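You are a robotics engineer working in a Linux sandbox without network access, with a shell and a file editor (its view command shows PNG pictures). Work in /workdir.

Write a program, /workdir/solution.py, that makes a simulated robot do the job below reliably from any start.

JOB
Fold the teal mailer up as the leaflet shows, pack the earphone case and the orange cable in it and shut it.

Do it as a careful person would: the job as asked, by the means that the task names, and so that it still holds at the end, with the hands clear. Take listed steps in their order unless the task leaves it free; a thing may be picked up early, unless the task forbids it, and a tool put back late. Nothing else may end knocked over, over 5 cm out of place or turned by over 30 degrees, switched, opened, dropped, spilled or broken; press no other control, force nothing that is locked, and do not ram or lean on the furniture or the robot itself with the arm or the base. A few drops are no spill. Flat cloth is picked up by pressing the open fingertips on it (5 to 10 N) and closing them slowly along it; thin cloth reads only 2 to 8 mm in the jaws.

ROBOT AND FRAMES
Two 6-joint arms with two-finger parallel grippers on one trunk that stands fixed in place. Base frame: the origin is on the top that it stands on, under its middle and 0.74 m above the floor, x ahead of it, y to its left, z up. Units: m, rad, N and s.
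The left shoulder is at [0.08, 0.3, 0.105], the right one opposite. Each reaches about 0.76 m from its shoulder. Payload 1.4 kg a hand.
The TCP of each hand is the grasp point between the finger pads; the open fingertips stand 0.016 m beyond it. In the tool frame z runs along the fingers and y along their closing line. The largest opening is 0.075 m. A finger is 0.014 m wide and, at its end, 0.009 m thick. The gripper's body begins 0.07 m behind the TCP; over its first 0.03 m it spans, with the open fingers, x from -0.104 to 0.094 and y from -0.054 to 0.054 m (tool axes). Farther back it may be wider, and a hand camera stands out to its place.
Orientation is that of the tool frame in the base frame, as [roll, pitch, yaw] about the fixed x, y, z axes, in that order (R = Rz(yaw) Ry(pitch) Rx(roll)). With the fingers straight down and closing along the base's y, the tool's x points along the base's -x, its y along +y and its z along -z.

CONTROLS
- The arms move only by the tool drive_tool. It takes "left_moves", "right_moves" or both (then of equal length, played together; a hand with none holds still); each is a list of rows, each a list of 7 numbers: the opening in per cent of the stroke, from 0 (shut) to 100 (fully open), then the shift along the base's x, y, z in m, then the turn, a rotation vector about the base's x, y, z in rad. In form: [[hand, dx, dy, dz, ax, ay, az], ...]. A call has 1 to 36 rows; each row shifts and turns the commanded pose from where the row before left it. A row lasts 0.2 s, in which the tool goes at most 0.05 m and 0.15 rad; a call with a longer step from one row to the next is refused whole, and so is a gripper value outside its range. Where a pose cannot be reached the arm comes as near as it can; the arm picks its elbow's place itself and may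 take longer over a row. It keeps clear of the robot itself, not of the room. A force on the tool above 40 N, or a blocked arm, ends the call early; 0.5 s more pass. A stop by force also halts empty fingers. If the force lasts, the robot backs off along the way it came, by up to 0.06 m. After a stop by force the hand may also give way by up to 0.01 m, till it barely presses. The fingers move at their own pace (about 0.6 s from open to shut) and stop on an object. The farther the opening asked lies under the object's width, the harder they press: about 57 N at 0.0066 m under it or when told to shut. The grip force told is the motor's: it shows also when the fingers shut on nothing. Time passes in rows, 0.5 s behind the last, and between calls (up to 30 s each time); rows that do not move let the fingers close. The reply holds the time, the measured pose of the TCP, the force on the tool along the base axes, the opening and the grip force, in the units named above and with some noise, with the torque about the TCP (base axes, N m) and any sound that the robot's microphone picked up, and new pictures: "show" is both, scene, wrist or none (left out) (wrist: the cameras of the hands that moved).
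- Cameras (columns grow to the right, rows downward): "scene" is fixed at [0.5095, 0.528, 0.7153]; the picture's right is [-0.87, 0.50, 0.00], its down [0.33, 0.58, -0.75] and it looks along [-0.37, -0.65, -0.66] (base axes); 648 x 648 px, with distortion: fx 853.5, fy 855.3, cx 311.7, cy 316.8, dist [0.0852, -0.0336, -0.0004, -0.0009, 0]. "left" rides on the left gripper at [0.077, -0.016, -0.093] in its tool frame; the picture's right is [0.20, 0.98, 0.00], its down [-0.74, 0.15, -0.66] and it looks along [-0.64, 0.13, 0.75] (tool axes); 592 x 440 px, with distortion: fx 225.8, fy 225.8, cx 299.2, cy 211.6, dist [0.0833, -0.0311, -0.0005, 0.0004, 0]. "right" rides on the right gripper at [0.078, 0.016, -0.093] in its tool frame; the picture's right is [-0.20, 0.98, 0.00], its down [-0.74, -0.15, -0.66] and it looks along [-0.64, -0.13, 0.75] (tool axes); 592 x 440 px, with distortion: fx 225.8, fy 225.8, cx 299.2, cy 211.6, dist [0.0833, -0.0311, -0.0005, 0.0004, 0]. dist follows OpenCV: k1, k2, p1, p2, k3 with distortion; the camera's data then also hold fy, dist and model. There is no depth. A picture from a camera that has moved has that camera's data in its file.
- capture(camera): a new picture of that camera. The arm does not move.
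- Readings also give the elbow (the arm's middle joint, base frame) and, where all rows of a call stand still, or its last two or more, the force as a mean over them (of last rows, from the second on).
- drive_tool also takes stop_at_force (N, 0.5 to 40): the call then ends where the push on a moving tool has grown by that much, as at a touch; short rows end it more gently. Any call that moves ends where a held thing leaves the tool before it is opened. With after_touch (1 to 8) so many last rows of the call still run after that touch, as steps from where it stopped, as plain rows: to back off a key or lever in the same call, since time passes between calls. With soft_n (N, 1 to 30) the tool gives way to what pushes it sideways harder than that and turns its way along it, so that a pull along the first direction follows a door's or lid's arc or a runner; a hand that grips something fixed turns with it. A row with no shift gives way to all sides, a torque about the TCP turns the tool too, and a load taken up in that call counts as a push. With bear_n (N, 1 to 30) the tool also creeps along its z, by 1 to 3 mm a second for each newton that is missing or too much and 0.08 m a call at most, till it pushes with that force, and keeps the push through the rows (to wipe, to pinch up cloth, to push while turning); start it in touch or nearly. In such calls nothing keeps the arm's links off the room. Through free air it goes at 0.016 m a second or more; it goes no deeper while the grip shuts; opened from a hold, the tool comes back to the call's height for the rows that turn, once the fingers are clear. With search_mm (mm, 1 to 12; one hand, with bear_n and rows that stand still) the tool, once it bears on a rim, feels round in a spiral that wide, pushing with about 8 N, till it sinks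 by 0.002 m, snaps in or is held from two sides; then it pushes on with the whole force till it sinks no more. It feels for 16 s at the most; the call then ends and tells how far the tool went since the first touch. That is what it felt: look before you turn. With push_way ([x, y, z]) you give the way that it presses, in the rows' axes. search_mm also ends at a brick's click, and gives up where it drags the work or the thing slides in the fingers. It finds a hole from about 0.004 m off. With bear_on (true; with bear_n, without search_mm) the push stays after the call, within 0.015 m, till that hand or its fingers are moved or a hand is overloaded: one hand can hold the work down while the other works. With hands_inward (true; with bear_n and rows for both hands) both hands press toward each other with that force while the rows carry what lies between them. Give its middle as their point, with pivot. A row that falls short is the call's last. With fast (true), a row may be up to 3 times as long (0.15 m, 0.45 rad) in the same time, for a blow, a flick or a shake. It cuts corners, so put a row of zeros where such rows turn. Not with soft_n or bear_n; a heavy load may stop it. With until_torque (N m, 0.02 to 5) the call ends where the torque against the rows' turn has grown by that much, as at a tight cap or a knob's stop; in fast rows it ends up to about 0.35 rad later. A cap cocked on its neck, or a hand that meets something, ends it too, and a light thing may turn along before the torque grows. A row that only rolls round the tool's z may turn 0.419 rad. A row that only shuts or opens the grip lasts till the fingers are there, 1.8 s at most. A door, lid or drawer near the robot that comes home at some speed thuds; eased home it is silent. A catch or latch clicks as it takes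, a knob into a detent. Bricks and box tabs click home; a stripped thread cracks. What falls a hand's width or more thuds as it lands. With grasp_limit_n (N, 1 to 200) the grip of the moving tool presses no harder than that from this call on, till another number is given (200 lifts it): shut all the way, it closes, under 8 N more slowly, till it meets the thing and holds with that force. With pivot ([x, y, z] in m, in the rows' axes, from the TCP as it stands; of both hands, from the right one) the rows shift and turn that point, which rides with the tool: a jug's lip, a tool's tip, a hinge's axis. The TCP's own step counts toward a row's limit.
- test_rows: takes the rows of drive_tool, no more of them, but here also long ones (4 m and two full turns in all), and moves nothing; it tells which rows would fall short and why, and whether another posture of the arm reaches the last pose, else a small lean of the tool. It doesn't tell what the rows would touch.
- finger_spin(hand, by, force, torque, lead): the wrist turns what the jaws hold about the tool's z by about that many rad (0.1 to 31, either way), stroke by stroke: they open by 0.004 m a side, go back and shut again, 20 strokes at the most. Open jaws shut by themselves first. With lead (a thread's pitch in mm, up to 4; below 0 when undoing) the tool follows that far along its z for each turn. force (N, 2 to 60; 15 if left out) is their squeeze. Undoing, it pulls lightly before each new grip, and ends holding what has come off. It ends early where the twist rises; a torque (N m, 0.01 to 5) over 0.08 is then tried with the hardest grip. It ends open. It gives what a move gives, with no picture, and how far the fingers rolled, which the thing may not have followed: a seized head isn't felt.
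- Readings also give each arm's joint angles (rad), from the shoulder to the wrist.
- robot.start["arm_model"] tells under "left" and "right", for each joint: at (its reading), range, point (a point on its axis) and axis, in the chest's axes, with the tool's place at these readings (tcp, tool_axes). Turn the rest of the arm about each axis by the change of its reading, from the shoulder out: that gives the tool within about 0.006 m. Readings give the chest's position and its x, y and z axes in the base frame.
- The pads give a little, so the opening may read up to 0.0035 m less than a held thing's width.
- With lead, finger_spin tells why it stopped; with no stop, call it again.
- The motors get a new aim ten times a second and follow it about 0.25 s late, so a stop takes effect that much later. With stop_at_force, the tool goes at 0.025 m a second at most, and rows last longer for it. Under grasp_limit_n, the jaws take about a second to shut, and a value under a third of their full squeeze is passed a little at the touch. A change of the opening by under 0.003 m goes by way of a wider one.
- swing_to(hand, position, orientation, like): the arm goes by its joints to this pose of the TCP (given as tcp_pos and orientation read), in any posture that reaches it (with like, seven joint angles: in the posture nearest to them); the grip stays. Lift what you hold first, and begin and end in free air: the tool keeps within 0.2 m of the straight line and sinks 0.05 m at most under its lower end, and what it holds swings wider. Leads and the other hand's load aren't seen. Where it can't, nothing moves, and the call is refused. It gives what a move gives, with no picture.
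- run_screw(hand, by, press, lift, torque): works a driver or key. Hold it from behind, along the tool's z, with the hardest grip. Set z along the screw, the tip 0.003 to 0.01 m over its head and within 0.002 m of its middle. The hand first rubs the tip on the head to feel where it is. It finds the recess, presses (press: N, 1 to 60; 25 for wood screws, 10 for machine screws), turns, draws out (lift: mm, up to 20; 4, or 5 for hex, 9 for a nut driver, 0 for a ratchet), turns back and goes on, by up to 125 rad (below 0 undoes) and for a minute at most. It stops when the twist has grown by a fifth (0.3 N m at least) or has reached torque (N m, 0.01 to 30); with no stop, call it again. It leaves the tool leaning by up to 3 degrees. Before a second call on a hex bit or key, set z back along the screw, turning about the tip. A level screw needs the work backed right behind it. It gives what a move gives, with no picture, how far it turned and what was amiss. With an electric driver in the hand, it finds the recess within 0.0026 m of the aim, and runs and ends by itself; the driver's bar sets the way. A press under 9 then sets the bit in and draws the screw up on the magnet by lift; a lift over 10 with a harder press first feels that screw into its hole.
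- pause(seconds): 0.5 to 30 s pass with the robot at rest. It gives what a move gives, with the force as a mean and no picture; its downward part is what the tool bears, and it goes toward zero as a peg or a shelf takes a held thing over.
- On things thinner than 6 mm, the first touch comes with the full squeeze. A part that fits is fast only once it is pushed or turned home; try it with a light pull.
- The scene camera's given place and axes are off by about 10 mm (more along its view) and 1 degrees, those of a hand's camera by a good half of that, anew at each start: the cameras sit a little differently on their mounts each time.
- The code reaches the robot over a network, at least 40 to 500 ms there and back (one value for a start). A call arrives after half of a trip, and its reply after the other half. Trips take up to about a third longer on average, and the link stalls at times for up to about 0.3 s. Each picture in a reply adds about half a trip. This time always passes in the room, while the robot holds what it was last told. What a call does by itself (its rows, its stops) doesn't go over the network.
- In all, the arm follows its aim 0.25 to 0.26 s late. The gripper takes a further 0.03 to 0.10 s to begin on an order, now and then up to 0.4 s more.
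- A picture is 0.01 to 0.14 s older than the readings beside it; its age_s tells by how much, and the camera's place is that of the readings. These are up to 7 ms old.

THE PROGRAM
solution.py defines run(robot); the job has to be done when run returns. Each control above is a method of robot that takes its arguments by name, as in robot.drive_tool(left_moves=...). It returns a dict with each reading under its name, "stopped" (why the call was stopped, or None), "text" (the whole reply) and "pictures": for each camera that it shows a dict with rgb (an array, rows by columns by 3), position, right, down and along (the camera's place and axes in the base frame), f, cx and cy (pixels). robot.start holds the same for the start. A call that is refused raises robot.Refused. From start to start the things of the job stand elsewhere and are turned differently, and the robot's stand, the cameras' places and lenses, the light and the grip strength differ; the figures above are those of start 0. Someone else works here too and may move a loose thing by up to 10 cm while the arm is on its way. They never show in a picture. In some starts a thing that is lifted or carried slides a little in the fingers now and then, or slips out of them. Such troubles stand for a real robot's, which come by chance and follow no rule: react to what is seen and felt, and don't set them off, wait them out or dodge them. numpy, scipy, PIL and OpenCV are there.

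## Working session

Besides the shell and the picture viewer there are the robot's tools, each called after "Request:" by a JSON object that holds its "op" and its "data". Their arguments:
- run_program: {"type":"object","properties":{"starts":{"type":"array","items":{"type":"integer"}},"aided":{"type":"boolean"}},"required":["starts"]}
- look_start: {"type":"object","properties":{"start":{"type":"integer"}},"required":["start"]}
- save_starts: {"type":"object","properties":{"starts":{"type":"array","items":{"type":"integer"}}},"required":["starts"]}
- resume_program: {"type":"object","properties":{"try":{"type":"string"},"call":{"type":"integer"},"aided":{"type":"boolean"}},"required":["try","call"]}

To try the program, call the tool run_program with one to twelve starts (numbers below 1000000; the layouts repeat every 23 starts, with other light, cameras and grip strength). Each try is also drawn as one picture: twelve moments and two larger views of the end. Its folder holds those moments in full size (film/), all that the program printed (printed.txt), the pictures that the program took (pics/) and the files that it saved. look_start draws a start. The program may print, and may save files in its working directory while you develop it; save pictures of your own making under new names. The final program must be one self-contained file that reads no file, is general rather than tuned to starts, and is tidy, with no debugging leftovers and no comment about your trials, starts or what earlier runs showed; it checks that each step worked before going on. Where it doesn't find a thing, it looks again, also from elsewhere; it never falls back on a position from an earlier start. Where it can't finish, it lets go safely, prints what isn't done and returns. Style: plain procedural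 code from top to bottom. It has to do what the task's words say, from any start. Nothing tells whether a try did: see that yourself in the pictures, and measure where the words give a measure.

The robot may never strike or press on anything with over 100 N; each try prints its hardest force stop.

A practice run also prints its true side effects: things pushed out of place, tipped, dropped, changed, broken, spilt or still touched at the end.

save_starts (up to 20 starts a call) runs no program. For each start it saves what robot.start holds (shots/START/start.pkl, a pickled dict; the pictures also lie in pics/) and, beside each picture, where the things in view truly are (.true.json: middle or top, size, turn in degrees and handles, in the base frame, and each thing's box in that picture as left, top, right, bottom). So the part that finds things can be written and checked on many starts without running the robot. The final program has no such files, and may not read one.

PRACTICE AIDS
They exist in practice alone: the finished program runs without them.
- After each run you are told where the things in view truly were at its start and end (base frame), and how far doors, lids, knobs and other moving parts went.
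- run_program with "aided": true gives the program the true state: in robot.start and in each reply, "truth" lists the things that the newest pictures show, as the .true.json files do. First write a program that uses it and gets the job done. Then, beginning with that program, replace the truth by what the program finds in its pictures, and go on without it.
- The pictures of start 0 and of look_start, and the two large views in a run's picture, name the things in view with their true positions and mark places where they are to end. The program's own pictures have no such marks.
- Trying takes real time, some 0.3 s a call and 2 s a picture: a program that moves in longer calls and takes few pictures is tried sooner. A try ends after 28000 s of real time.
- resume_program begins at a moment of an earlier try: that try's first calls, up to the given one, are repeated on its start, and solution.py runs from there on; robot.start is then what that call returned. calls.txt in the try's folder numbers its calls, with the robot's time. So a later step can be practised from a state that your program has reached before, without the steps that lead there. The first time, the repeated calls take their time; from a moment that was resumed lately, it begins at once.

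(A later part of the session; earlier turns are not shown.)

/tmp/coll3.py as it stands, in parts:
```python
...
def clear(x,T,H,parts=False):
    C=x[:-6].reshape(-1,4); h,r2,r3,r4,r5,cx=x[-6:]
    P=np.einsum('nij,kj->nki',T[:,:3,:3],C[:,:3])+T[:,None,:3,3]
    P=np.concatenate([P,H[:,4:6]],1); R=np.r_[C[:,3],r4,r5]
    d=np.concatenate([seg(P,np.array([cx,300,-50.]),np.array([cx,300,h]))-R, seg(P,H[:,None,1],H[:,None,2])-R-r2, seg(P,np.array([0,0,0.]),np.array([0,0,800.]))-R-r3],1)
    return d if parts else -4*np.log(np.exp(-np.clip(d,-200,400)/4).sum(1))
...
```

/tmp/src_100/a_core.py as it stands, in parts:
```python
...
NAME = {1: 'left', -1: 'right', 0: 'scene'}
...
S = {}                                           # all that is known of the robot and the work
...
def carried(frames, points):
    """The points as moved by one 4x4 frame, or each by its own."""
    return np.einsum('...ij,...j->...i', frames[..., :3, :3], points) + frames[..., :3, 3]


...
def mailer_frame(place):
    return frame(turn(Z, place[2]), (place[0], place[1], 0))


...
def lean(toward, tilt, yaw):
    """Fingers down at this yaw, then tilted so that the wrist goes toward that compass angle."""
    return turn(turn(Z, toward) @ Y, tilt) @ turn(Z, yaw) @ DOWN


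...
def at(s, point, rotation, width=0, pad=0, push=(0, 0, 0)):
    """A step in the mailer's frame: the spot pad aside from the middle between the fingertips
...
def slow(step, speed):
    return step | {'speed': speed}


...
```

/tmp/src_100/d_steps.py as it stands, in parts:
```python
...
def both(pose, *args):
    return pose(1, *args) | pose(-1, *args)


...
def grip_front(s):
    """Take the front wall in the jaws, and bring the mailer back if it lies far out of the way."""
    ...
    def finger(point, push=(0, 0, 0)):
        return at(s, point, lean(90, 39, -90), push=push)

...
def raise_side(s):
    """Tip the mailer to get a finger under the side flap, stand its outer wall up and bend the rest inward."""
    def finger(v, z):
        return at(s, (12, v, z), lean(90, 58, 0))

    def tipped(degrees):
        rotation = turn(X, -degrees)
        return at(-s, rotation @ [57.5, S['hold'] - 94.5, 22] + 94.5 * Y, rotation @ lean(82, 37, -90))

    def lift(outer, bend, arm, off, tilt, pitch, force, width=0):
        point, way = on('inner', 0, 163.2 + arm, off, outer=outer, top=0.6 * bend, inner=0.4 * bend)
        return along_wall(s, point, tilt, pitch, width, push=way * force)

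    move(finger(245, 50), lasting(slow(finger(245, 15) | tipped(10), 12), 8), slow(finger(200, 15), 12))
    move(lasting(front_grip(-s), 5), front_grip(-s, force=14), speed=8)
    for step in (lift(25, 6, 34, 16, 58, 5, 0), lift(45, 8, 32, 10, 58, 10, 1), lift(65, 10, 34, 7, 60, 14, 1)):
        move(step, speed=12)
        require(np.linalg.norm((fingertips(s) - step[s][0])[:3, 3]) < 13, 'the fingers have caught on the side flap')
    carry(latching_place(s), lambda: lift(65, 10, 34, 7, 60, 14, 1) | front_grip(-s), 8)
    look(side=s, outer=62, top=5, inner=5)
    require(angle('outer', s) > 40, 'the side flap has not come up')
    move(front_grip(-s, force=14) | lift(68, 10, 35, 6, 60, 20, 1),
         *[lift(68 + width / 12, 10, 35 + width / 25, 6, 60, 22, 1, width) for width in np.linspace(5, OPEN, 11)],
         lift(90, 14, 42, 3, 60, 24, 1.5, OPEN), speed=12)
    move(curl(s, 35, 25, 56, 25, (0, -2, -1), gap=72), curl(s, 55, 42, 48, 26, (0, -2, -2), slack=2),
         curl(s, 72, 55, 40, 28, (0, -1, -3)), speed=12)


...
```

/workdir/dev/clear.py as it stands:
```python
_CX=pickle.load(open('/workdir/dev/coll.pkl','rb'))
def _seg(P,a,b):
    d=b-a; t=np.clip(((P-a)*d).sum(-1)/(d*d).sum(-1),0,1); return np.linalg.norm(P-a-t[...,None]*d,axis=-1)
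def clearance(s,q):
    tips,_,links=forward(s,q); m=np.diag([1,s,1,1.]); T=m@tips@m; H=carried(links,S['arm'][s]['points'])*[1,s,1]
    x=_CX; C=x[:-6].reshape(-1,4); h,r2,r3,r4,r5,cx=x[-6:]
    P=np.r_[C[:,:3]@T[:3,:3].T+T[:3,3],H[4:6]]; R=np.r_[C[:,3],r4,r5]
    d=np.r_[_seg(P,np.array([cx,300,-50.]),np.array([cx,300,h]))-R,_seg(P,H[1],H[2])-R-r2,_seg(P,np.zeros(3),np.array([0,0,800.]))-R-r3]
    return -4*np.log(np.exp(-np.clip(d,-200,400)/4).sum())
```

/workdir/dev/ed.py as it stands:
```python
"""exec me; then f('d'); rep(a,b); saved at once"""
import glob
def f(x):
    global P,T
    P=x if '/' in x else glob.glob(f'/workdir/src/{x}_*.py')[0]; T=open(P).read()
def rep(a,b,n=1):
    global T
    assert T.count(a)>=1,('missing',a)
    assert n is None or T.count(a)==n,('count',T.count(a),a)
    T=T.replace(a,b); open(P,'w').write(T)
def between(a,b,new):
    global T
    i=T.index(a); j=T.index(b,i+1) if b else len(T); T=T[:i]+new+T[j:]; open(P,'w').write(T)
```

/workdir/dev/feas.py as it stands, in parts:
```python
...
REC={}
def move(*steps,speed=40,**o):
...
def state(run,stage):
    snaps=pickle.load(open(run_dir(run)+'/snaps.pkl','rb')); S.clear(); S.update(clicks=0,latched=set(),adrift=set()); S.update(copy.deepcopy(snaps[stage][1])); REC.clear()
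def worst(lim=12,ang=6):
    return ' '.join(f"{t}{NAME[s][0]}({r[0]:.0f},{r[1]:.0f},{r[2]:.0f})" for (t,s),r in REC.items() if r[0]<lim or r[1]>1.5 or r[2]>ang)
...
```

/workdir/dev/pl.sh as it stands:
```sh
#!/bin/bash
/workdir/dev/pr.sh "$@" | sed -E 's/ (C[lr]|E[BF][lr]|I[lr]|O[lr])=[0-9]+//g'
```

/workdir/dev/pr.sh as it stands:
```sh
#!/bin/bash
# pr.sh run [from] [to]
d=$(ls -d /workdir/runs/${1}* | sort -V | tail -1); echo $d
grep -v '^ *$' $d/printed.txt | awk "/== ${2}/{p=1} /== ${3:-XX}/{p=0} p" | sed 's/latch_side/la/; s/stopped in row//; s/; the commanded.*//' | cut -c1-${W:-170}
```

View /tmp/b.png

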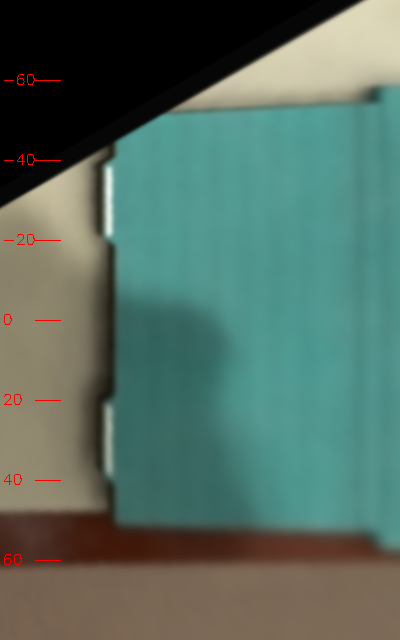

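```bash
cd /workdir; W=220 dev/pr.sh 100_start100 sideL sideR | grep -v REACH | sed -n '19,34p;60,72p'; for r in 92 93 94 95 96 97 98 99 101 103; do W=220 dev/pr.sh 100_start$r sideL centre | grep -E "la:(6|11|14|15) |STOP"; done
```

```text
[214] LOOK raise_side:19 296,18,13 B=87 Cl=6 EBl=101 EBr=101 EFl=93 EFr=90 F=84 Il=5 Ol=60 || off -1,0,0  [0.88]
[215] raise_side:21 l(3,108,82) e(0,1,1) w75 r(60,-50,20) e(1,-3,-2) w2 | 294,16,14  Ol=90
[216] raise_side:24 l(3,74,62) e(4,1,-1) w61 | 294,16,14  Cl=58 EFl=95 Il=12
[217] la:6 l(2,72,54) e(6,0,-1) w59 t34 g0 sum175.7 | 294,16,14  Cl=73
[218] release_front:1 r(39,-132,97) e(-1,-2,-3) w30 | 294,16,14  EFr=88
[219] la:8 r(21,-173,123) e(0,-2,-2) w75 t0 g0 sumnan | 294,16,14  
[223] LOOK la:9 294,16,14 B=87 Cl=74 EBl=101 EFl=95 EFr=88 F=85 Il=10 Ol=91 Wr=9 || off 0,0,0 Il=11 [0.9]
   STOP  8 (left hand): the held thing left the tool
[225] la:11 l(2,80,44) e(7,-10,9) w33 t6 g1 sum214.6 | 294,5,18  Cl=98 EBl=93 EFl=93 F=87 Il=27
   STOP  4 (left hand): the held thing left the tool
[227] la:14 l(3,86,45) e(6,-15,13) w24 t-0 g0 sum230.4 | 294,1,19  EBl=89 EFl=89 Il=45 Ol=89
[228] la:15 l(3,89,46) e(5,-17,14) w14 t-0 g49 sum250.2 | 293,0,19  Cl=96 EBl=93 EFl=92 Il=63 Ol=90
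[229] la:14 l(3,92,45) e(8,-12,13) w25 t-1 g0 sum243.5 | 291,-3,18  EBl=89 EFl=89 Il=57 Ol=89
[230] la:15 l(2,89,45) e(7,-17,14) w13 t0 g52 sum251.1 | 291,-1,18  Cl=94 EBl=93 EFl=92 Il=67 Ol=90
[231] la:14 l(1,92,44) e(9,-11,12) w24 t-1 g0 sum244.2 | 289,-3,17  Cl=98 EBl=89 EFl=89 Il=58 Ol=89
[232] la:15 l(1,89,45) e(8,-16,13) w14 t0 g50 sum251.0 | 288,-1,17  Cl=94 EBl=93 EFl=93 Il=66 Ol=90
[270] LOOK check_unmoved:2 280,-8,17 B=87 Cl=57 EBr=101 EFl=91 EFr=88 F=87 Il=36 Ol=52 Wr=9 || off 0,0,0 Cl=29 EFl=85 Il=65 [0.76]
[271] grip_front:5 r(60,-44,22) e(1,1,0) w2 | 278,-9,18  F=85
[275] LOOK grip_front:6 278,-9,18 B=87 Cl=56 EBl=91 EBr=101 EFl=91 EFr=88 F=85 Il=36 Ol=51 || off 0,0,0 Cl=29 EBl=29 EFl=86 Il=65 [0.83]
[276] carry:6 l(16,218,101) e(1,-1,1) w0 r(60,-45,22) e(-3,2,0) w2 | 313,19,2  
[280] LOOK make_way:4 313,19,2 B=86 Cl=56 EBr=101 EFl=91 EFr=88 F=84 Il=36 Ol=51 Wr=9 || off -1,0,0 Cl=30 EFl=86 Il=66 [0.75]
[281] carry:6 l(-4,142,100) e(0,-1,0) w75 r(60,-42,23) e(3,0,1) w2 | 297,23,12  
[285] LOOK gather_side:6 297,23,12 B=86 Cl=56 EBl=91 EBr=101 EFl=91 EFr=88 F=85 Il=36 Ol=51 || off 0,2,1 Cl=30 EBl=29 EFl=86 Il=65 [0.72]
[286] gather_side:7 l(-6,70,65) e(-2,3,1) w75 r(59,-44,20) e(2,-2,-2) w2 | 298,23,13  Ol=82
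[287] la:6 l(-5,72,51) e(2,0,-4) w59 t32 g0 sum183.5 | 298,23,13  Cl=60 Ol=87
[288] release_front:1 r(43,-119,99) e(2,3,-1) w30 | 299,18,12  Cl=66 Il=38 Ol=79
[289] la:8 r(26,-161,123) e(3,3,-2) w75 t0 g0 sumnan | 299,18,12  
[293] LOOK la:9 299,18,12 B=86 Cl=66 EBl=91 EFl=91 EFr=88 F=85 Il=38 Ol=79 Wr=9 || off 0,1,0 EBl=28 EFl=86 Il=-20 [0.85]
[294] la:11 l(-7,84,31) e(6,-6,-4) w33 t4 g0 sum237.3 | 302,8,13  Cl=87 F=86 Il=62 Ol=88
[230] la:6 l(2,72,51) e(4,0,-4) w59 t34 g0 sum180.7 | 296,16,16  Cl=78 EFl=100
[237] la:11 l(-4,80,34) e(4,-5,-1) w33 t4 g1 sum231.7 | 294,9,17  Cl=91 EBl=92 EFl=92 F=84 Il=51 L=3
[238] la:14 l(-3,86,31) e(7,-10,-1) w25 t-2 g0 sum248.9 | 296,6,17  Cl=89 EBl=89 EFl=89 Il=71 Ol=89
[239] la:15 l(-3,91,33) e(4,-14,1) w8 t-1 g51 sum270.3 | 293,-1,16  Cl=69 Il=111 Ol=90
[291] la:6 r(0,-71,53) e(7,0,-2) w59 t34 g1 sum175.5 | 299,-20,-14  Cr=72 EFr=100
[298] la:11 r(-5,-78,34) e(7,6,-1) w33 t4 g2 sum229.3 | 300,-14,-16  Cr=90 EBr=92 EFr=92 Ir=50
[299] la:14 r(-5,-86,30) e(9,7,-2) w22 t-3 g2 sum251.5 | 301,-13,-16  EFr=90 Ir=71
[300] la:15 r(-6,-90,33) e(5,12,1) w8 t-1 g25 sum270.4 | 297,-6,-14  Cr=69 EBr=90 F=84 Ir=111
[206] la:6 l(-1,73,50) e(4,1,-5) w59 t34 g0 sum183.7 | 296,22,14  Cl=82
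[213] la:11 l(-7,80,32) e(4,-5,-3) w33 t4 g0 sum233.1 | 296,16,15  Cl=97 EBl=90 EFl=90 Il=48 Ol=89
[214] la:14 l(-7,86,33) e(6,-8,1) w27 t-2 g0 sum246.9 | 301,15,17  Cl=99 Il=58 L=-1 Ol=90
[215] la:15 l(-7,91,34) e(3,-14,3) w9 t-0 g26 sum270.3 | 297,6,15  Cl=70 Il=110
[267] la:6 r(0,-70,50) e(6,1,-5) w59 t34 g0 sum180.7 | 297,-19,-14  Cr=78 EFr=102
[274] la:11 r(-5,-81,32) e(6,6,-3) w33 t4 g2 sum231.8 | 298,-10,-17  Cr=92 EBr=89 EFr=89 Ir=52 Or=88
[275] la:14 r(-6,-84,31) e(6,10,-1) w23 t-2 g4 sum249.7 | 297,-9,-16  EBr=92 EFr=92 Ir=68 Or=90
[276] la:15 r(-5,-92,32) e(4,14,0) w9 t-1 g26 sum270.4 | 295,0,-15  Cr=69 EBr=90 EFr=90 F=84 Ir=111
[237] la:6 l(1,70,52) e(5,1,-3) w59 t33 g0 sum181.0 | 296,22,15  Cl=79
[244] la:11 l(-6,81,35) e(7,-6,-1) w33 t4 g1 sum230.9 | 302,16,19  Cl=98 EBl=92 EFl=91 Il=44
[245] la:14 l(-7,86,33) e(8,-9,1) w23 t-2 g4 sum248.6 | 302,15,18  F=86 Il=60 L=-0
[246] la:15 l(-7,92,35) e(4,-11,3) w8 t-1 g57 sum270.5 | 297,8,16  B=87 Cl=70 EBl=90 Il=110
[305] la:6 r(-4,-71,51) e(3,0,-4) w59 t33 g1 sum179.1 | 301,-20,-13  Cr=78 EFr=100
[312] la:11 r(-9,-80,32) e(3,5,-3) w33 t3 g1 sum231.0 | 299,-12,-13  Cr=92 EBr=91 EFr=91 Ir=50 Or=89
[313] la:14 r(-6,-85,31) e(6,7,-1) w24 t-3 g3 sum247.4 | 300,-13,-14  Ir=65
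[314] la:15 r(-8,-92,33) e(2,13,1) w8 t-2 g57 sum270.4 | 297,-3,-13  Cr=70 Ir=110
[221] la:6 l(-1,71,52) e(4,0,-4) w59 t33 g0 sum181.4 | 301,23,14  Cl=79
[228] la:11 l(-7,79,33) e(4,-5,-2) w31 t3 g2 sum234.9 | 301,16,15  Cl=98 EBl=93 EFl=93 Il=46
[229] la:14 l(-7,83,33) e(5,-10,1) w25 t-2 g3 sum245.8 | 303,15,16  Il=57
[230] la:15 l(-7,91,35) e(2,-15,3) w9 t-1 g26 sum270.3 | 300,5,15  Cl=69 EBl=90 EFl=90 Il=111
[282] la:6 r(-1,-72,50) e(4,-2,-5) w59 t33 g1 sum182.5 | 297,-22,-15  Cr=80
[289] la:11 r(-7,-83,32) e(6,6,-3) w34 t4 g1 sum232.0 | 297,-11,-15  Cr=91 EBr=91 EFr=91 Ir=52
[290] la:14 r(-6,-89,33) e(9,11,1) w19 t-2 g22 sum253.6 | 299,-8,-15  Cr=87 EBr=93 EFr=94 Ir=76
[291] la:15 r(-7,-94,33) e(5,15,1) w9 t-1 g15 sum270.4 | 298,-2,-15  Cr=69 EBr=90 EFr=90 Ir=111
[235] la:6 l(-4,70,51) e(3,-1,-4) w59 t34 g0 sum180.5 | 298,22,13  Cl=79
[242] la:11 l(-6,79,32) e(4,-6,-3) w33 t3 g1 sum233.4 | 296,14,14  Cl=94 EBl=92 EFl=92 Il=49
[243] la:14 l(-5,86,32) e(7,-8,0) w28 t-3 g0 sum244.6 | 299,13,15  Cl=97 EBl=89 EFl=89 Il=59 Ol=89
[244] la:15 l(-5,92,34) e(3,-14,2) w9 t-1 g21 sum270.3 | 298,4,15  Cl=68 Il=111 Ol=90
[296] la:6 r(-3,-70,50) e(4,1,-6) w59 t33 g1 sum182.5 | 296,-22,-13  Cr=80
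[303] la:11 r(-6,-78,31) e(5,8,-4) w33 t4 g0 sum233.9 | 296,-13,-14  Cr=90 EBr=93 EFr=93 Ir=53
[304] la:14 r(-7,-84,31) e(7,12,0) w25 t-2 g3 sum246.9 | 301,-12,-16  EBr=91 EFr=90 Ir=66
[305] la:15 r(-5,-90,33) e(4,16,2) w8 t-1 g25 sum270.4 | 296,-3,-14  Cr=69 Ir=111
[218] la:6 l(-1,70,54) e(3,-1,-1) w59 t34 g0 sum177.1 | 298,22,14  Cl=78 EFl=94 Il=10
[225] la:11 l(-6,78,34) e(3,-3,-1) w34 t3 g1 sum230.4 | 294,17,15  Cl=96 EBl=90 EFl=90 Il=46 Ol=89
[226] la:14 l(-5,83,33) e(5,-7,1) w23 t-3 g3 sum248.7 | 295,16,15  EBl=93 EFl=92 Il=62 Ol=90
[227] la:15 l(-6,90,35) e(0,-12,4) w9 t-1 g20 sum270.4 | 293,8,15  Cl=70 EBl=90 EFl=90 Il=110
[279] la:6 r(3,-71,53) e(6,0,-2) w59 t33 g0 sum178.0 | 295,-21,-14  Cr=76 EFr=101
[286] la:11 r(-2,-81,38) e(6,6,2) w33 t4 g1 sum226.2 | 294,-12,-16  Cr=90 EBr=94 EFr=94 F=85 Ir=46
[287] la:14 r(-2,-86,32) e(6,7,0) w23 t-3 g3 sum249.5 | 294,-13,-16  Ir=69
[288] la:15 r(-3,-92,33) e(2,13,2) w8 t-2 g60 sum270.5 | 292,-3,-15  Cr=70 EBr=90 EFr=90 Ir=110
[217] la:6 l(-1,70,54) e(4,0,-1) w59 t33 g0 sum177.7 | 301,22,15  Cl=76
[224] la:11 l(-5,79,36) e(6,-6,1) w33 t4 g1 sum228.7 | 301,15,15  Cl=96 EBl=92 EFl=91 Il=44
[225] la:14 l(-5,86,32) e(9,-9,0) w24 t-2 g1 sum247.7 | 305,14,16  Cl=92 Il=67 L=0
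[226] la:15 l(-6,91,34) e(4,-12,3) w8 t-1 g38 sum270.4 | 302,8,16  Cl=70 EBl=90 Il=110
[278] la:6 r(2,-70,51) e(7,0,-5) w59 t33 g0 sum181.1 | 295,-20,-14  Cr=80
[285] la:11 r(-3,-82,33) e(5,8,-2) w33 t4 g0 sum233.1 | 298,-8,-19  Cr=91 EBr=92 EFr=92 F=84 Ir=53
[286] la:14 r(-3,-86,32) e(8,9,0) w23 t-2 g3 sum249.9 | 297,-9,-17  Ir=70
[287] la:15 r(-6,-91,33) e(5,14,1) w8 t-1 g40 sum270.4 | 296,-1,-15  Cr=69 EBr=90 EFr=90 Ir=111
[221] la:6 l(2,71,52) e(5,-1,-4) w59 t34 g0 sum179.7 | 295,19,14  Cl=78
[228] la:11 l(-2,80,34) e(4,-7,-1) w33 t4 g0 sum231.0 | 292,10,15  Cl=90 EBl=91 EFl=90 Il=52 L=1 Ol=89
[229] la:14 l(-2,86,32) e(6,-9,0) w25 t-3 g3 sum247.5 | 294,10,16  EFl=92 Il=67
[230] la:15 l(-2,92,34) e(3,-13,2) w9 t-1 g32 sum270.4 | 292,2,15  Cl=70 EFl=90 Il=110 Ol=90
[282] la:6 r(-3,-71,50) e(4,0,-5) w59 t33 g0 sum180.1 | 296,-22,-13  Cr=78 EFr=103 Ir=11
[289] la:11 r(-7,-79,32) e(6,7,-3) w33 t4 g0 sum231.1 | 295,-12,-13  Cr=89 EBr=92 EFr=92 Ir=53
[290] la:14 r(-7,-86,30) e(8,9,-2) w24 t-2 g2 sum248.1 | 298,-12,-14  Cr=85 EBr=90 EFr=90 Ir=74 Or=89
[291] la:15 r(-8,-91,31) e(5,12,0) w8 t-1 g53 sum270.4 | 297,-7,-14  Cr=69 Ir=111
[221] la:6 l(-1,71,53) e(3,0,-2) w59 t34 g0 sum177.6 | 294,19,14  Cl=76
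[228] la:11 l(-5,80,35) e(4,-7,0) w34 t4 g1 sum229.6 | 292,10,15  Cl=96 EBl=91 EFl=90 Il=44 Ol=89
[229] la:14 l(-4,86,32) e(7,-8,0) w27 t-2 g0 sum244.5 | 295,10,16  Il=58 L=-0
[230] la:15 l(-7,92,34) e(3,-14,2) w8 t-1 g32 sum270.4 | 294,2,15  Cl=69 Il=111 Ol=90
[282] la:6 r(-2,-72,51) e(4,-1,-5) w59 t34 g0 sum180.5 | 294,-22,-14  Cr=78 EFr=104
[289] la:11 r(-6,-80,33) e(2,5,-2) w34 t4 g0 sum230.3 | 292,-15,-16  Cr=91 EBr=89 EFr=90 Ir=51 Or=88
[290] la:14 r(-5,-85,31) e(4,8,-1) w25 t-2 g2 sum247.0 | 293,-14,-16  EBr=92 Ir=66 Or=90
[291] la:15 r(-5,-91,33) e(3,13,1) w8 t-1 g28 sum270.4 | 292,-6,-15  Cr=69 EBr=90 F=84 Ir=111
[219] la:6 l(2,70,52) e(7,0,-3) w59 t33 g0 sum179.1 | 295,20,13  Cl=77
[226] la:11 l(0,80,44) e(11,-9,8) w32 t5 g2 sum216.9 | 299,9,16  Cl=98 EBl=96 Il=28
   STOP  4 (left hand): the held thing left the tool
[228] la:14 l(0,84,44) e(9,-16,12) w25 t0 g0 sum227.7 | 298,6,17  EBl=92 EFl=91 Il=38
[229] la:15 l(0,89,44) e(5,-16,12) w14 t-0 g54 sum250.0 | 299,4,19  Il=62
[230] la:14 l(-6,88,31) e(3,-4,-1) w24 t-4 g2 sum248.4 | 291,12,16  EBl=90
[231] la:15 l(-7,92,32) e(1,-11,1) w9 t-1 g45 sum270.5 | 287,3,13  Cl=71 F=84 Il=109
[294] la:6 r(1,-72,53) e(4,0,-3) w59 t34 g0 sum177.4 | 301,-18,-15  Cr=74
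[301] la:11 r(-4,-80,35) e(2,5,-1) w34 t4 g1 sum229.3 | 298,-11,-16  Cr=93 EBr=90 EFr=90 Ir=48 Or=89
[302] la:14 r(-4,-84,31) e(5,8,-1) w25 t-2 g1 sum247.4 | 300,-11,-16  EBr=92 Ir=65
[303] la:15 r(-4,-91,32) e(3,12,1) w9 t-1 g18 sum270.4 | 299,-3,-15  Cr=70 EBr=90 F=84 Ir=110 Or=90
```

```bash
cd /workdir; python3 - <<'E'
exec(open('dev/ed.py').read())
f('d')
rep("return at(s, (12, v, z), lean(90, 58, 0))","return at(s, (2, v, z), lean(90, 58, 0))")
rep("slow(finger(200, 15), 12))","slow(finger(198, 15), 12))")
rep("(lift(25, 6, 34, 16, 58, 5, 0), lift(45, 8, 32, 10, 58, 10, 1)","(lift(25, 6, 37, 16, 58, 5, 0), lift(45, 8, 33, 10, 58, 10, 1)")
E
python3 /tmp/f8.py 375 326; cat /tmp/f8.py; ls -d runs/*start40 runs/*start63 runs/*start17; W=200 dev/pl.sh 095_start63 edge earsL | grep -v REACH | cut -c1-180 | head -90
```

```text
EDGE 375
   lifting the lid [358.  32.   0.] 
   raising the back wall [358.  32.   0.] 
   raising the front wall [358.  32.   0.] 
   setting the back wall upright [358.  32.   0.] 
   folding in the left ears [305.   0. -14.] 
   folding in the right ears [305.   0.  14.] 
   rolling the left wall [297.  25.  12.] 
   rolling the right wall [297. -25. -12.] 
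   squaring the box [305.   0.   0.] 
   packing the earphone case [305.   0.   0.] 
   packing the orange cable [305.   0.   0.] 
   shutting the lid [305.   0.   0.] 
EDGE 326
   lifting the lid [347.  32.   0.] 
   raising the back wall [309.  32.   0.] 
   raising the front wall [309.  32.   0.] 
   setting the back wall upright [309.  32.   0.] set_back:9r(-13,0,0) set_back:18r(-5,0,0)
   folding in the left ears [305.   0. -14.] 
   folding in the right ears [305.   0.  14.] 
   rolling the left wall [297.  25.  12.] 
   rolling the right wall [297. -25. -12.] 
   squaring the box [305.   0.   0.] 
   packing the earphone case [305.   0.   0.] 
   packing the orange cable [305.   0.   0.] 
   shutting the lid [305.   0.   0.] 
exec(open('/workdir/dev/feas.py').read())
def bring_to_edge(least_x=0): S['place']=np.array([max(S['edge']-17,least_x),32,0.])
def spot(t,v): return np.array({'earphone case':(232,295,100,.8),'orange cable':(200,-420,70,.8)}[t],float)
def reachable(*a): return True
def find(t): return spot(t,0)
def insist(*steps,until=None): move(*steps)
def press_side(s,c): _ps(s,c); S['clicks']+=2
exec(open('/workdir/src/d_steps.py').read().split('def press_side')[1].split('def roll_side')[0].join(['def _ps','']))
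for e in map(int,sys.argv[1:]):
    state('092_start25','back'); S['views']=[]; S['edge']=e; S['errors']={s:np.zeros(12) for s in NAME}; print('EDGE',e)
    for w,fn,*a in JOB[3:]:
        REC.clear(); 
        if 'left wall' in w: S['angles'][index('back')]=75; S['angles'][index('wing',1)]=20
        fn(*a); print('  ',w,S['place'],worst(14,9))
runs/094_start17
runs/095_start40
runs/095_start63
/workdir/runs/095_start63
== edge 31 t43
[32] drag:16 l(83,171,69) e(1,3,-1) w0 r(79,-168,70) e(-3,0,0) w0 | 158,-99,23  
[36] LOOK drag:17 158,-99,23  || off -1,-1,0  [0.96]
[37] drag:20 l(81,167,-2) e(0,0,10) w0 r(81,-167,-5) e(0,2,7) w0 | 158,-99,23  
[38] drag:22 l(79,163,0) e(-3,33,4) w0 r(83,-149,-4) e(2,-15,4) w0 | 157,-98,23  
[39] carry:6 l(120,131,-8) e(-6,9,1) w0 r(84,-150,-9) e(-3,-12,2) w0 | 289,22,14  EFr=-2
[40] drag:25 l(136,155,66) e(1,1,-4) w0 r(80,-183,69) e(1,-1,-1) w0 | 288,26,15  
[44] LOOK drag:26 288,26,15 EFr=-2 || off 0,-1,0  [0.93]
[45] drag:16 l(84,167,68) e(2,0,-2) w0 r(82,-171,72) e(0,-2,2) w0 | 288,26,15  
[49] LOOK drag:17 288,26,15 EFr=-2 || off 1,-2,0  [0.93]
[50] drag:20 l(84,166,-5) e(1,0,7) w0 r(81,-171,-7) e(0,-1,5) w0 | 288,26,15  
[51] drag:22 l(86,146,-3) e(-1,21,4) w0 r(80,-148,-10) e(-1,-9,2) w0 | 285,29,16  
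[52] carry:6 l(88,146,-3) e(-29,26,8) w0 r(81,-149,-12) e(-2,-8,0) w0 | 290,28,13  EFr=-4
[53] drag:25 l(121,155,67) e(-1,-2,-3) w0 r(77,-182,68) e(-1,-3,-2) w0 | 290,28,13  EFr=-1
[57] LOOK drag:26 290,28,13  || off 0,0,0  [0.91]
[58] drag:16 l(83,170,70) e(1,2,0) w0 r(82,-168,72) e(0,0,2) w0 | 290,28,13  
[62] LOOK drag:17 290,28,13  || off 1,-1,0  [0.93]
[63] drag:20 l(85,166,-4) e(2,0,8) w0 r(82,-169,-8) e(0,1,4) w0 | 290,28,13  
[64] drag:22 l(86,144,-4) e(0,17,2) w0 r(80,-149,-10) e(-1,-13,2) w0 | 288,29,14  
[65] carry:6 l(86,147,-7) e(-19,21,4) w0 r(82,-148,-14) e(-3,-11,-2) w0 | 295,29,10  EFr=-5 F=-2
[66] drag:25 l(105,169,67) e(2,3,-3) w0 r(82,-175,66) e(-1,-2,-4) w0 | 297,29,9  EFr=-1
[70] LOOK drag:26 297,29,9 F=-2 || off 1,0,0  [0.93]
[71] drag:16 l(85,170,69) e(2,3,-1) w0 r(82,-170,69) e(0,-1,-1) w0 | 297,29,9  
[75] LOOK drag:17 297,29,9 F=-2 || off 2,-1,0  [0.93]
[76] drag:20 l(85,169,-11) e(1,2,1) w0 r(83,-169,-7) e(0,1,5) w0 | 297,29,9  
[77] drag:22 l(84,146,-11) e(-2,16,1) w0 r(83,-149,-10) e(-1,-15,2) w0 | 295,29,9  
[78] carry:6 l(86,145,-13) e(-6,16,-1) w0 r(81,-150,-11) e(-4,-15,1) w0 | 301,32,7  EFl=-2
[79] drag:25 l(91,169,66) e(-1,2,-4) w0 r(84,-174,67) e(0,-1,-3) w0 | 302,32,7  
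[83] LOOK drag:26 302,32,7 F=-2 || off 1,0,0  [0.93]
Trouble in laying the mailer at the table's edge: the mailer does not come to the table's edge
[84] withdraw:16 l(92,169,151) e(1,0,-4) w25 | 302,32,7  
[85] withdraw:16 r(84,-173,156) e(-1,1,-2) w25 | 302,32,7  
[86] withdraw:19 l(44,209,151) e(2,0,0) w25 | 302,32,7  
[87] withdraw:19 r(40,-209,157) e(1,1,2) w25 | 302,32,7  
[88] withdraw:20 l(-9,262,139) e(3,1,-1) w75 r(-78,-315,141) e(0,0,1) w75 | 302,32,7  
[93] regroup:7 l(18,166,124) e(-2,2,-1) w75 r(20,-168,128) e(1,-1,3) w75 | 302,32,7  
[97] LOOK regroup:8 302,32,7 F=-2 || off 1,-3,0  [0.95]
[98] calibrate:3 l(-39,107,111) e(0,0,1) w75 r(-41,-111,112) e(0,1,2) w75 | 302,32,7  
[102] calibrate:3 l(0,129,57) e(-1,0,-1) w50 r(-1,-133,58) e(-1,2,0) w50 | 302,32,7  
[106] calibrate:3 l(-27,198,71) e(2,1,1) w75 r(-32,-202,69) e(-1,1,-1) w75 | 302,32,7  
[110] calibrate:3 l(2,147,59) e(1,0,-1) w75 r(-2,-151,60) e(-1,2,0) w75 | 302,32,7  
[114] calibrate:3 l(0,198,100) e(-1,1,0) w75 r(-1,-202,100) e(-1,1,0) w75 | 302,32,7  
FIT 0.94
CAL [303.7  27.1   5.8] [294.  30.   7.] edge 326.08 [ 0.9  0.4 -0.8 -2.5  0.5 -1.1] [-1.2 -0.1  0.7 -1.4 -0.4 -2.4] [ 0.7  5.9 33.8  0.6  1.2  0.6]
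[118] calibrate_at_edge:7 l(19,166,125) e(-1,1,0) w75 r(20,-165,125) e(0,0,0) w75 | 304,27,6  
== lift 118 t180
[119] drag:16 l(81,167,71) e(-1,-1,1) w0 r(81,-166,72) e(-1,2,2) w0 | 304,27,6  
[123] LOOK drag:17 304,27,6 F=-2 || off 0,1,0  [0.93]
[124] drag:20 l(81,167,-10) e(0,-2,2) w0 r(81,-165,-8) e(-1,2,4) w0 | 304,27,6  
[125] drag:22 l(80,149,-12) e(-3,17,0) w0 r(81,-148,-10) e(-3,-16,2) w0 | 302,27,6  
[126] carry:6 l(80,149,-12) e(-4,16,0) w0 r(81,-148,-10) e(-4,-17,2) w0 | 346,31,0  
[127] drag:25 l(83,173,67) e(0,2,-3) w0 r(84,-172,66) e(1,-4,-4) w0 | 348,31,0  
[131] LOOK drag:26 348,31,0 EFl=-2 || off -1,1,1  [0.91]
[132] lift_lid:11 l(104,63,27) e(1,1,2) w0 r(-160,-140,47) e(2,0,2) w75 | 348,31,0  
[133] lift_lid:13 l(102,62,-25) e(2,0,5) w0 | 350,31,0 tilt15 
[134] lift_lid:14 r(-164,-90,47) e(1,0,1) w75 | 350,31,0 tilt15 
[135] lift_lid:15 l(-26,72,44) e(1,0,-1) w0 | 350,31,0 tilt10 
[136] press_down:2 l(-26,73,0) e(0,2,-2) w0 | 350,31,0 tilt1 B=6 L=2 Wr=9
[137] lift_lid:17 r(-186,-112,101) e(-1,2,-1) w75 | 376,43,20  B=30 L=1 Wr=6
[138] lift_lid:20 l(44,148,124) e(0,-1,-1) w75 r(-67,-161,125) e(0,1,0) w75 | 375,43,20  
[142] LOOK lift_lid:21 375,43,20 B=29 Wr=6 || off 0,0,0  [0.93]
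Trouble in lifting the lid: the lid has not come up
[143] withdraw:16 l(51,164,208) e(0,0,-4) w75 | 375,43,20  
[144] withdraw:16 r(-72,-176,210) e(0,2,-3) w75 | 375,43,20  
[145] withdraw:19 l(42,209,207) e(2,-1,-1) w75 | 375,43,20  
[146] withdraw:19 r(-61,-209,209) e(-1,1,0) w75 | 375,43,20  
[147] withdraw:20 l(-23,271,140) e(2,-1,0) w75 r(-222,-273,140) e(-1,1,0) w75 | 375,43,20  
[152] regroup:7 l(18,167,125) e(-2,1,0) w75 r(20,-165,126) e(0,-2,1) w75 | 375,43,20  
[156] LOOK regroup:8 375,43,20 B=29 Wr=6 || off 0,1,0  [0.94]
[157] drag:16 l(82,167,72) e(0,-2,2) w0 r(81,-166,71) e(-1,1,1) w0 | 375,43,20  
[161] LOOK drag:17 375,43,20 B=29 || off -1,2,0  [0.92]
[162] drag:20 l(82,168,-9) e(0,-2,3) w0 r(83,-166,-8) e(0,0,4) w0 | 375,43,20  
[163] drag:22 l(84,150,-12) e(-1,14,0) w0 r(79,-147,-11) e(-2,-18,1) w0 | 375,40,21 tilt1 
[164] carry:6 l(82,150,-11) e(0,16,1) w0 r(80,-147,-17) e(-3,-17,-5) w0 | 346,30,0 tilt2 EFr=-6 F=0
[165] drag:25 l(81,173,65) e(0,2,-5) w0 r(82,-170,66) e(0,-1,-4) w0 | 346,31,0  EFr=-1
[169] LOOK drag:26 346,31,0 B=28 Wr=6 || off -1,1,0  [0.93]
[170] lift_lid:11 l(105,62,29) e(2,1,4) w0 r(-163,-138,46) e(-1,2,1) w75 | 346,31,0  
[171] lift_lid:13 l(103,62,-25) e(2,1,5) w0 | 348,31,0 tilt15 B=16 L=-1 Wr=3
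[172] lift_lid:14 r(-163,-97,48) e(0,0,3) w75 | 348,33,-2 tilt15 B=18 F=-2
[173] lift_lid:15 l(-25,68,44) e(0,0,-1) w0 | 347,33,-2  B=22
[174] press_down:2 l(-23,69,0) e(2,2,-2) w0 | 347,33,-2  
[175] lift_lid:17 r(-113,-161,102) e(-3,1,0) w75 | 350,33,0  B=45 L=1 Wr=7
[176] lift_lid:20 l(15,166,122) e(1,2,-3) w75 r(15,-166,127) e(0,0,2) w75 | 350,33,0  
[180] LOOK lift_lid:21 350,33,0 B=45 F=-2 Wr=7 || off -1,1,0  [0.94]
== back 180 t319
[181] drag:16 l(82,169,72) e(1,0,2) w0 r(82,-165,72) e(0,2,2) w0 | 350,33,0  
[185] LOOK drag:17 350,33,0 B=45 F=-2 Wr=7 || off -1,2,0  [0.93]
[186] drag:20 l(82,169,-8) e(1,-1,4) w0 r(82,-165,-8) e(1,1,4) w0 | 350,33,0  
[187] drag:22 l(82,150,-11) e(-1,17,1) w0 r(81,-148,-11) e(-2,-17,1) w0 | 348,34,0  
```

```bash
cd /workdir; cat dev/feas.py; W=200 dev/pl.sh 095_start63 back earsL | grep -v REACH | cut -c1-170 | sed -n 6,60p
```

```text
"""feasibility of a stage as a function of the mailer's place"""
exec(open('/workdir/dev/off.py').read()); exec(open('/workdir/dev/clear.py').read())
import copy
REC={}
def move(*steps,speed=40,**o):
    f=sys._getframe(1)
    while f.f_code.co_name in ('press_down','push_home','carry','insist','<lambda>'): f=f.f_back
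    tag=f'{f.f_code.co_name}:{f.f_lineno-f.f_code.co_firstlineno}'
    for step in steps:
        for s in (1,-1):
            if s not in step: continue
            a=S['goal'][s][0]; n=max(1,int(np.linalg.norm(turn_between(a,step[s][0]))/0.5+np.linalg.norm((a-step[s][0])[:3,3])/80))
            for sh in np.arange(1,n+1)/n:
                g=blend(a,step[s][0],sh); q=S['posture'][s]=inverse(s,g,S['posture'][s]); tips=forward(s,q)[0]
                _,tw,_=forward(s,q); F=step[s][2]; tq=tw@np.r_[F,np.cross(tips[:3,3],F)]/1000
                c=clearance(s,q+tq/STIFFNESS-joint_errors(s)); e=np.linalg.norm(tips[:3,3]-g[:3,3]); an=np.degrees(np.linalg.norm(turn_between(tips,g)))
                r=REC.setdefault((tag,s),[999,0,0]); r[0]=min(r[0],c)
                if sh==1: r[1]=max(r[1],e); r[2]=max(r[2],an)
            S['goal'][s]=step[s]
def fingertips(s): return S['goal'][s][0]
def wait(x): pass
def settle(): pass
def take(*a): return []
def take_stock(s): pass
def read_width(s): return 9
def look(side=0,**k):
    for n,d in k.items():
        for s in [side] if side else [1,-1]: S['angles'][index(n,s)]=d
def require(c,w): pass
def holds(*a): return True
def state(run,stage):
    snaps=pickle.load(open(run_dir(run)+'/snaps.pkl','rb')); S.clear(); S.update(clicks=0,latched=set(),adrift=set()); S.update(copy.deepcopy(snaps[stage][1])); REC.clear()
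def worst(lim=12,ang=6):
    return ' '.join(f"{t}{NAME[s][0]}({r[0]:.0f},{r[1]:.0f},{r[2]:.0f})" for (t,s),r in REC.items() if r[0]<lim or r[1]>1.5 or r[2]>ang)
def summary(): 
    v=np.array(list(REC.values())); return v[:,0].min(),v[:,1].max(),v[:,2].max()
from scipy.spatial import ConvexHull
def hand_gap(s,tips,width,panels):
    fr=folded(S['angles'],S['place'])[0]; ks=[index(*p) for p in panels]
    P=np.r_[carried(fr[RIM_PANEL],RIM)[np.isin(RIM_PANEL,ks)],carried(fr[SPOT_PANEL],SPOTS)[np.isin(SPOT_PANEL,ks)]]
    P=carried(np.linalg.inv(tips),P)
    finger=np.array([(7,0,-1),(7,4,-1),(-7,0,-1),(-7,4,-1),(8,12,-28),(10,0,-84),(10,20,-84),(-62,0,-84),(-62,20,-84)])
    parts=[(finger+[0,width/2,0])*[1,side,1] for side in (1,-1)]+[CUBE*[36,54,20]+[-18,0,-105],CUBE*[55,20,22]+[45,-16*s,-125],CUBE*[32,32,45]+[0,0,-140]]
    return min((P@h[:,:3].T+h[:,3]).max(1).min() for h in (ConvexHull(p).equations for p in parts))
def along(s,steps,panels,n=5):
    out=[]
    for step in steps:
        a=S['goal'][s][0]; r=[999,999,0]
        for sh in np.arange(1,n+1)/n:
            g=blend(a,step[s][0],sh); q=S['posture'][s]=inverse(s,g,S['posture'][s]); tips=forward(s,q)[0]
            r=[min(r[0],clearance(s,q-joint_errors(s))),min(r[1],hand_gap(s,tips,step[s][1],panels)),max(r[2],np.degrees(np.linalg.norm(turn_between(tips,g))))]
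        S['goal'][s]=step[s]; out.append('(%d,%d,%d)'%tuple(r))
    return ' '.join(out)
[187] drag:22 l(82,150,-11) e(-1,17,1) w0 r(81,-148,-11) e(-2,-17,1) w0 | 348,34,0  
[188] carry:6 l(84,148,-14) e(0,16,-2) w0 r(80,-148,-14) e(-2,-16,-2) w0 | 307,31,5  B=43 EFl=-5 EFr=-7
[189] drag:25 l(84,173,68) e(1,2,-2) w0 r(83,-170,68) e(1,-1,-2) w0 | 307,31,5  EFl=-1 EFr=-1
[193] LOOK drag:26 307,31,5 B=43 Wr=7 || off -1,2,0  [0.91]
[194] raise_back:7 l(15,116,25) e(1,3,0) w0 r(-123,-78,92) e(-1,0,2) w75 | 307,31,5  
[195] press_down:2 l(16,117,0) e(2,4,-2) w0 f25 | 307,31,5  
[196] raise_back:9 r(55,-67,53) e(-12,-1,8) w75 | 309,31,6  B=142 EBl=-9 EBr=-9 L=16 Wr=43
[197] raise_back:11 r(-67,-160,116) e(0,1,0) w75 | 309,31,6  B=74 EBl=-1 EBr=-1 Wr=20
[198] raise_back:13 l(21,168,125) e(0,1,0) w75 r(16,-162,126) e(1,1,1) w75 | 309,30,6  
[202] LOOK raise_back:14 309,30,6 B=74 Wr=20 || off 0,0,0  [0.93]
== front 202 t372
[203] raise_front:8 l(-14,-13,25) e(1,2,0) w0 r(137,-49,22) e(-1,1,2) w0 | 309,30,6  L=3
[204] press_down:2 l(-15,-8,2) e(0,7,0) w0 | 309,30,6  
[205] raise_front:11 r(115,-34,-26) e(5,1,2) w0 | 309,30,6  
[206] raise_front:12 r(24,-36,26) e(10,-1,-3) w0 | 309,30,6  EFl=-14 EFr=-14 F=142
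[207] push_home:4 r(24,-36,26) e(14,-1,6) w0 | 309,30,6  EFl=-18 EFr=-18
[208] push_home:4 r(21,-37,22) e(11,-2,1) w0 | 309,30,6  EFl=-26 EFr=-26 F=147
[209] push_home:4 r(18,-37,18) e(8,-2,-2) w0 | 309,30,6  EFl=-38 EFr=-37 F=150
[211] raise_front:16 r(86,-35,93) e(-1,0,0) w0 | 309,30,6  EFl=-22 EFr=-19 F=90
[212] raise_front:18 l(22,166,125) e(2,1,0) w75 r(21,-164,123) e(1,1,-2) w75 | 309,30,6  
[216] LOOK raise_front:20 309,30,6 B=73 EFl=-22 EFr=-19 F=89 Wr=20 || off 0,0,0  [0.92]
== setback 216 t414
[217] set_back:9 l(-30,90,28) e(4,2,3) w0 r(-114,-173,44) e(0,2,2) w0 | 331,65,2 tilt16 B=57 EFl=-17
[218] press_down:2 l(-31,92,0) e(6,4,-2) w0 | 334,64,2  B=43 Wr=18
[219] set_back:12 r(-117,-124,25) e(-7,-17,-17) w0 | 330,64,-2 tilt2 B=22 Wr=90
[220] set_back:13 r(-41,-127,0) e(-6,-27,-14) w0 | 340,69,0  B=29 Wr=98
[222] set_back:16 r(-109,-107,47) e(3,0,1) w0 | 339,68,0  B=5 L=12 Wr=62
[223] set_back:18 r(-12,-238,100) e(-1,-1,0) w0 | 339,68,0  B=19
[224] set_back:19 l(-24,131,125) e(0,1,0) w75 r(9,-199,125) e(1,-1,0) w75 | 337,65,0  B=20
[228] LOOK set_back:20 337,65,0 B=20 EFl=-17 EFr=-19 F=89 || off -1,0,0  [0.86]
Trouble in setting the back wall upright: the back wall does not stand upright
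[229] withdraw:16 l(-24,148,210) e(2,0,-3) w75 | 337,65,0  Wr=52
[230] withdraw:16 r(11,-214,209) e(1,0,-4) w75 | 337,65,0  
[231] withdraw:19 l(-22,210,209) e(2,0,-1) w75 | 337,65,0  
[232] withdraw:19 r(12,-214,211) e(1,0,1) w75 | 337,65,0  
[233] withdraw:20 l(-77,225,142) e(0,0,2) w75 r(-75,-354,139) e(1,2,-1) w75 | 337,65,0  L=14
[238] regroup:7 l(17,169,126) e(-2,3,1) w75 r(19,-166,124) e(1,-3,-1) w75 | 337,65,0  
[242] LOOK regroup:8 337,65,0 B=20 EFl=-17 EFr=-19 F=89 Wr=52 || off -1,1,0  [0.87]
[243] set_back:9 l(1,123,27) e(1,1,2) w0 r(-97,-134,43) e(0,0,1) w0 | 334,65,0 tilt16 
[244] press_down:2 l(-2,127,-1) e(1,4,-3) w0 | 336,65,-1  B=9
[245] set_back:12 r(-98,-60,44) e(-1,1,2) w0 | 336,65,-1  B=-0 L=16 Wr=128
[246] set_back:13 r(-11,-87,1) e(-2,-28,-14) w0 | 336,65,-1  B=12
[248] set_back:16 r(-86,-61,48) e(1,0,2) w0 | 336,65,-1  B=7 Wr=53
[249] set_back:18 r(3,-200,100) e(0,0,0) w0 | 336,65,-1  B=11
[250] set_back:19 l(18,166,123) e(-1,-1,-2) w75 r(23,-162,126) e(0,1,1) w75 | 334,64,-1 tilt12 B=1 Wr=51
[254] LOOK set_back:20 334,64,-1 EFl=-17 EFr=-19 F=89 Wr=51 || off -2,1,1 EBr=-38 F=9 [0.57, 0.62]
Trouble in setting the back wall upright: the back wall does not stand upright
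[255] withdraw:16 l(20,183,208) e(1,0,-3) w75 | 334,64,-1 tilt12 B=12
[256] withdraw:16 r(24,-178,212) e(0,1,-2) w75 | 334,64,-1 tilt12 B=1
[257] withdraw:19 l(21,211,208) e(1,0,0) w75 | 334,64,-1 tilt12 
[258] withdraw:19 r(25,-209,211) e(1,0,-1) w75 | 334,64,-1 tilt12 
[259] withdraw:20 l(-78,224,142) e(1,0,2) w75 r(-68,-355,139) e(-1,1,-1) w75 | 334,64,-1 tilt12 B=12
[264] regroup:7 l(15,168,126) e(-1,2,1) w75 r(16,-166,125) e(-2,-3,0) w75 | 334,64,-1 tilt12 B=1
[268] LOOK regroup:8 334,64,-1 EFl=-17 EFr=-19 F=89 Wr=51 || off -1,3,1 EBr=-36 Ir=-10 [0.62]
[269] set_back:9 l(-5,126,28) e(0,1,3) w0 r(-98,-134,44) e(0,-1,2) w0 | 334,64,-1 tilt12 B=12
```

```bash
cd /workdir; cat dev/clear.py; cat > /tmp/f9.py <<'E'
exec(open('/workdir/dev/feas.py').read())
def bring_to_edge(least_x=0): pass
def calibrate(p,v): move(*p)
for P in eval(sys.argv[1]):
    state('092_start25','back'); S['views']=[]; S['edge']=326; S['errors']={s:np.zeros(12) for s in NAME}; S['place']=np.array(P,float)
    c=carried(mailer_frame(P),np.array([(-285,-58,0),(-280,-71,0),(-268,-76,0),(-285,0,0),(-285,-30,0),(-240,-77,0)],float))
    print(P,'tuck-mast %.0f'%np.linalg.norm(c[:,:2],axis=1).min())
    move(both(watch))
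    for fn in (calibrate_at_edge,lift_lid,raise_back,raise_front,set_back,lambda:grip_front(-1)):
        REC.clear(); fn(); w=worst(14,9)
        if w: print('    ',w)
E
python3 /tmp/f9.py "[(316,122,0),(316,100,-5),(316,145,5),(322,110,0),(309,128,0),(316,135,2)]"
```

```text
_CX=pickle.load(open('/workdir/dev/coll.pkl','rb'))
def _seg(P,a,b):
    d=b-a; t=np.clip(((P-a)*d).sum(-1)/(d*d).sum(-1),0,1); return np.linalg.norm(P-a-t[...,None]*d,axis=-1)
def clearance(s,q):
    tips,_,links=forward(s,q); m=np.diag([1,s,1,1.]); T=m@tips@m; H=carried(links,S['arm'][s]['points'])*[1,s,1]
    x=_CX; C=x[:-6].reshape(-1,4); h,r2,r3,r4,r5,cx=x[-6:]
    P=np.r_[C[:,:3]@T[:3,:3].T+T[:3,3],H[4:6]]; R=np.r_[C[:,3],r4,r5]
    d=np.r_[_seg(P,np.array([cx,300,-50.]),np.array([cx,300,h]))-R,_seg(P,H[1],H[2])-R-r2,_seg(P,np.zeros(3),np.array([0,0,800.]))-R-r3]
    return -4*np.log(np.exp(-np.clip(d,-200,400)/4).sum())
(316, 122, 0) tuck-mast 62
(316, 100, -5) tuck-mast 62
     raise_back:9r(142,1,10) raise_back:11r(85,1,11)
(316, 145, 5) tuck-mast 66
(322, 110, 0) tuck-mast 57
(309, 128, 0) tuck-mast 64
     raise_back:11r(110,1,9)
(316, 135, 2) tuck-mast 67
```

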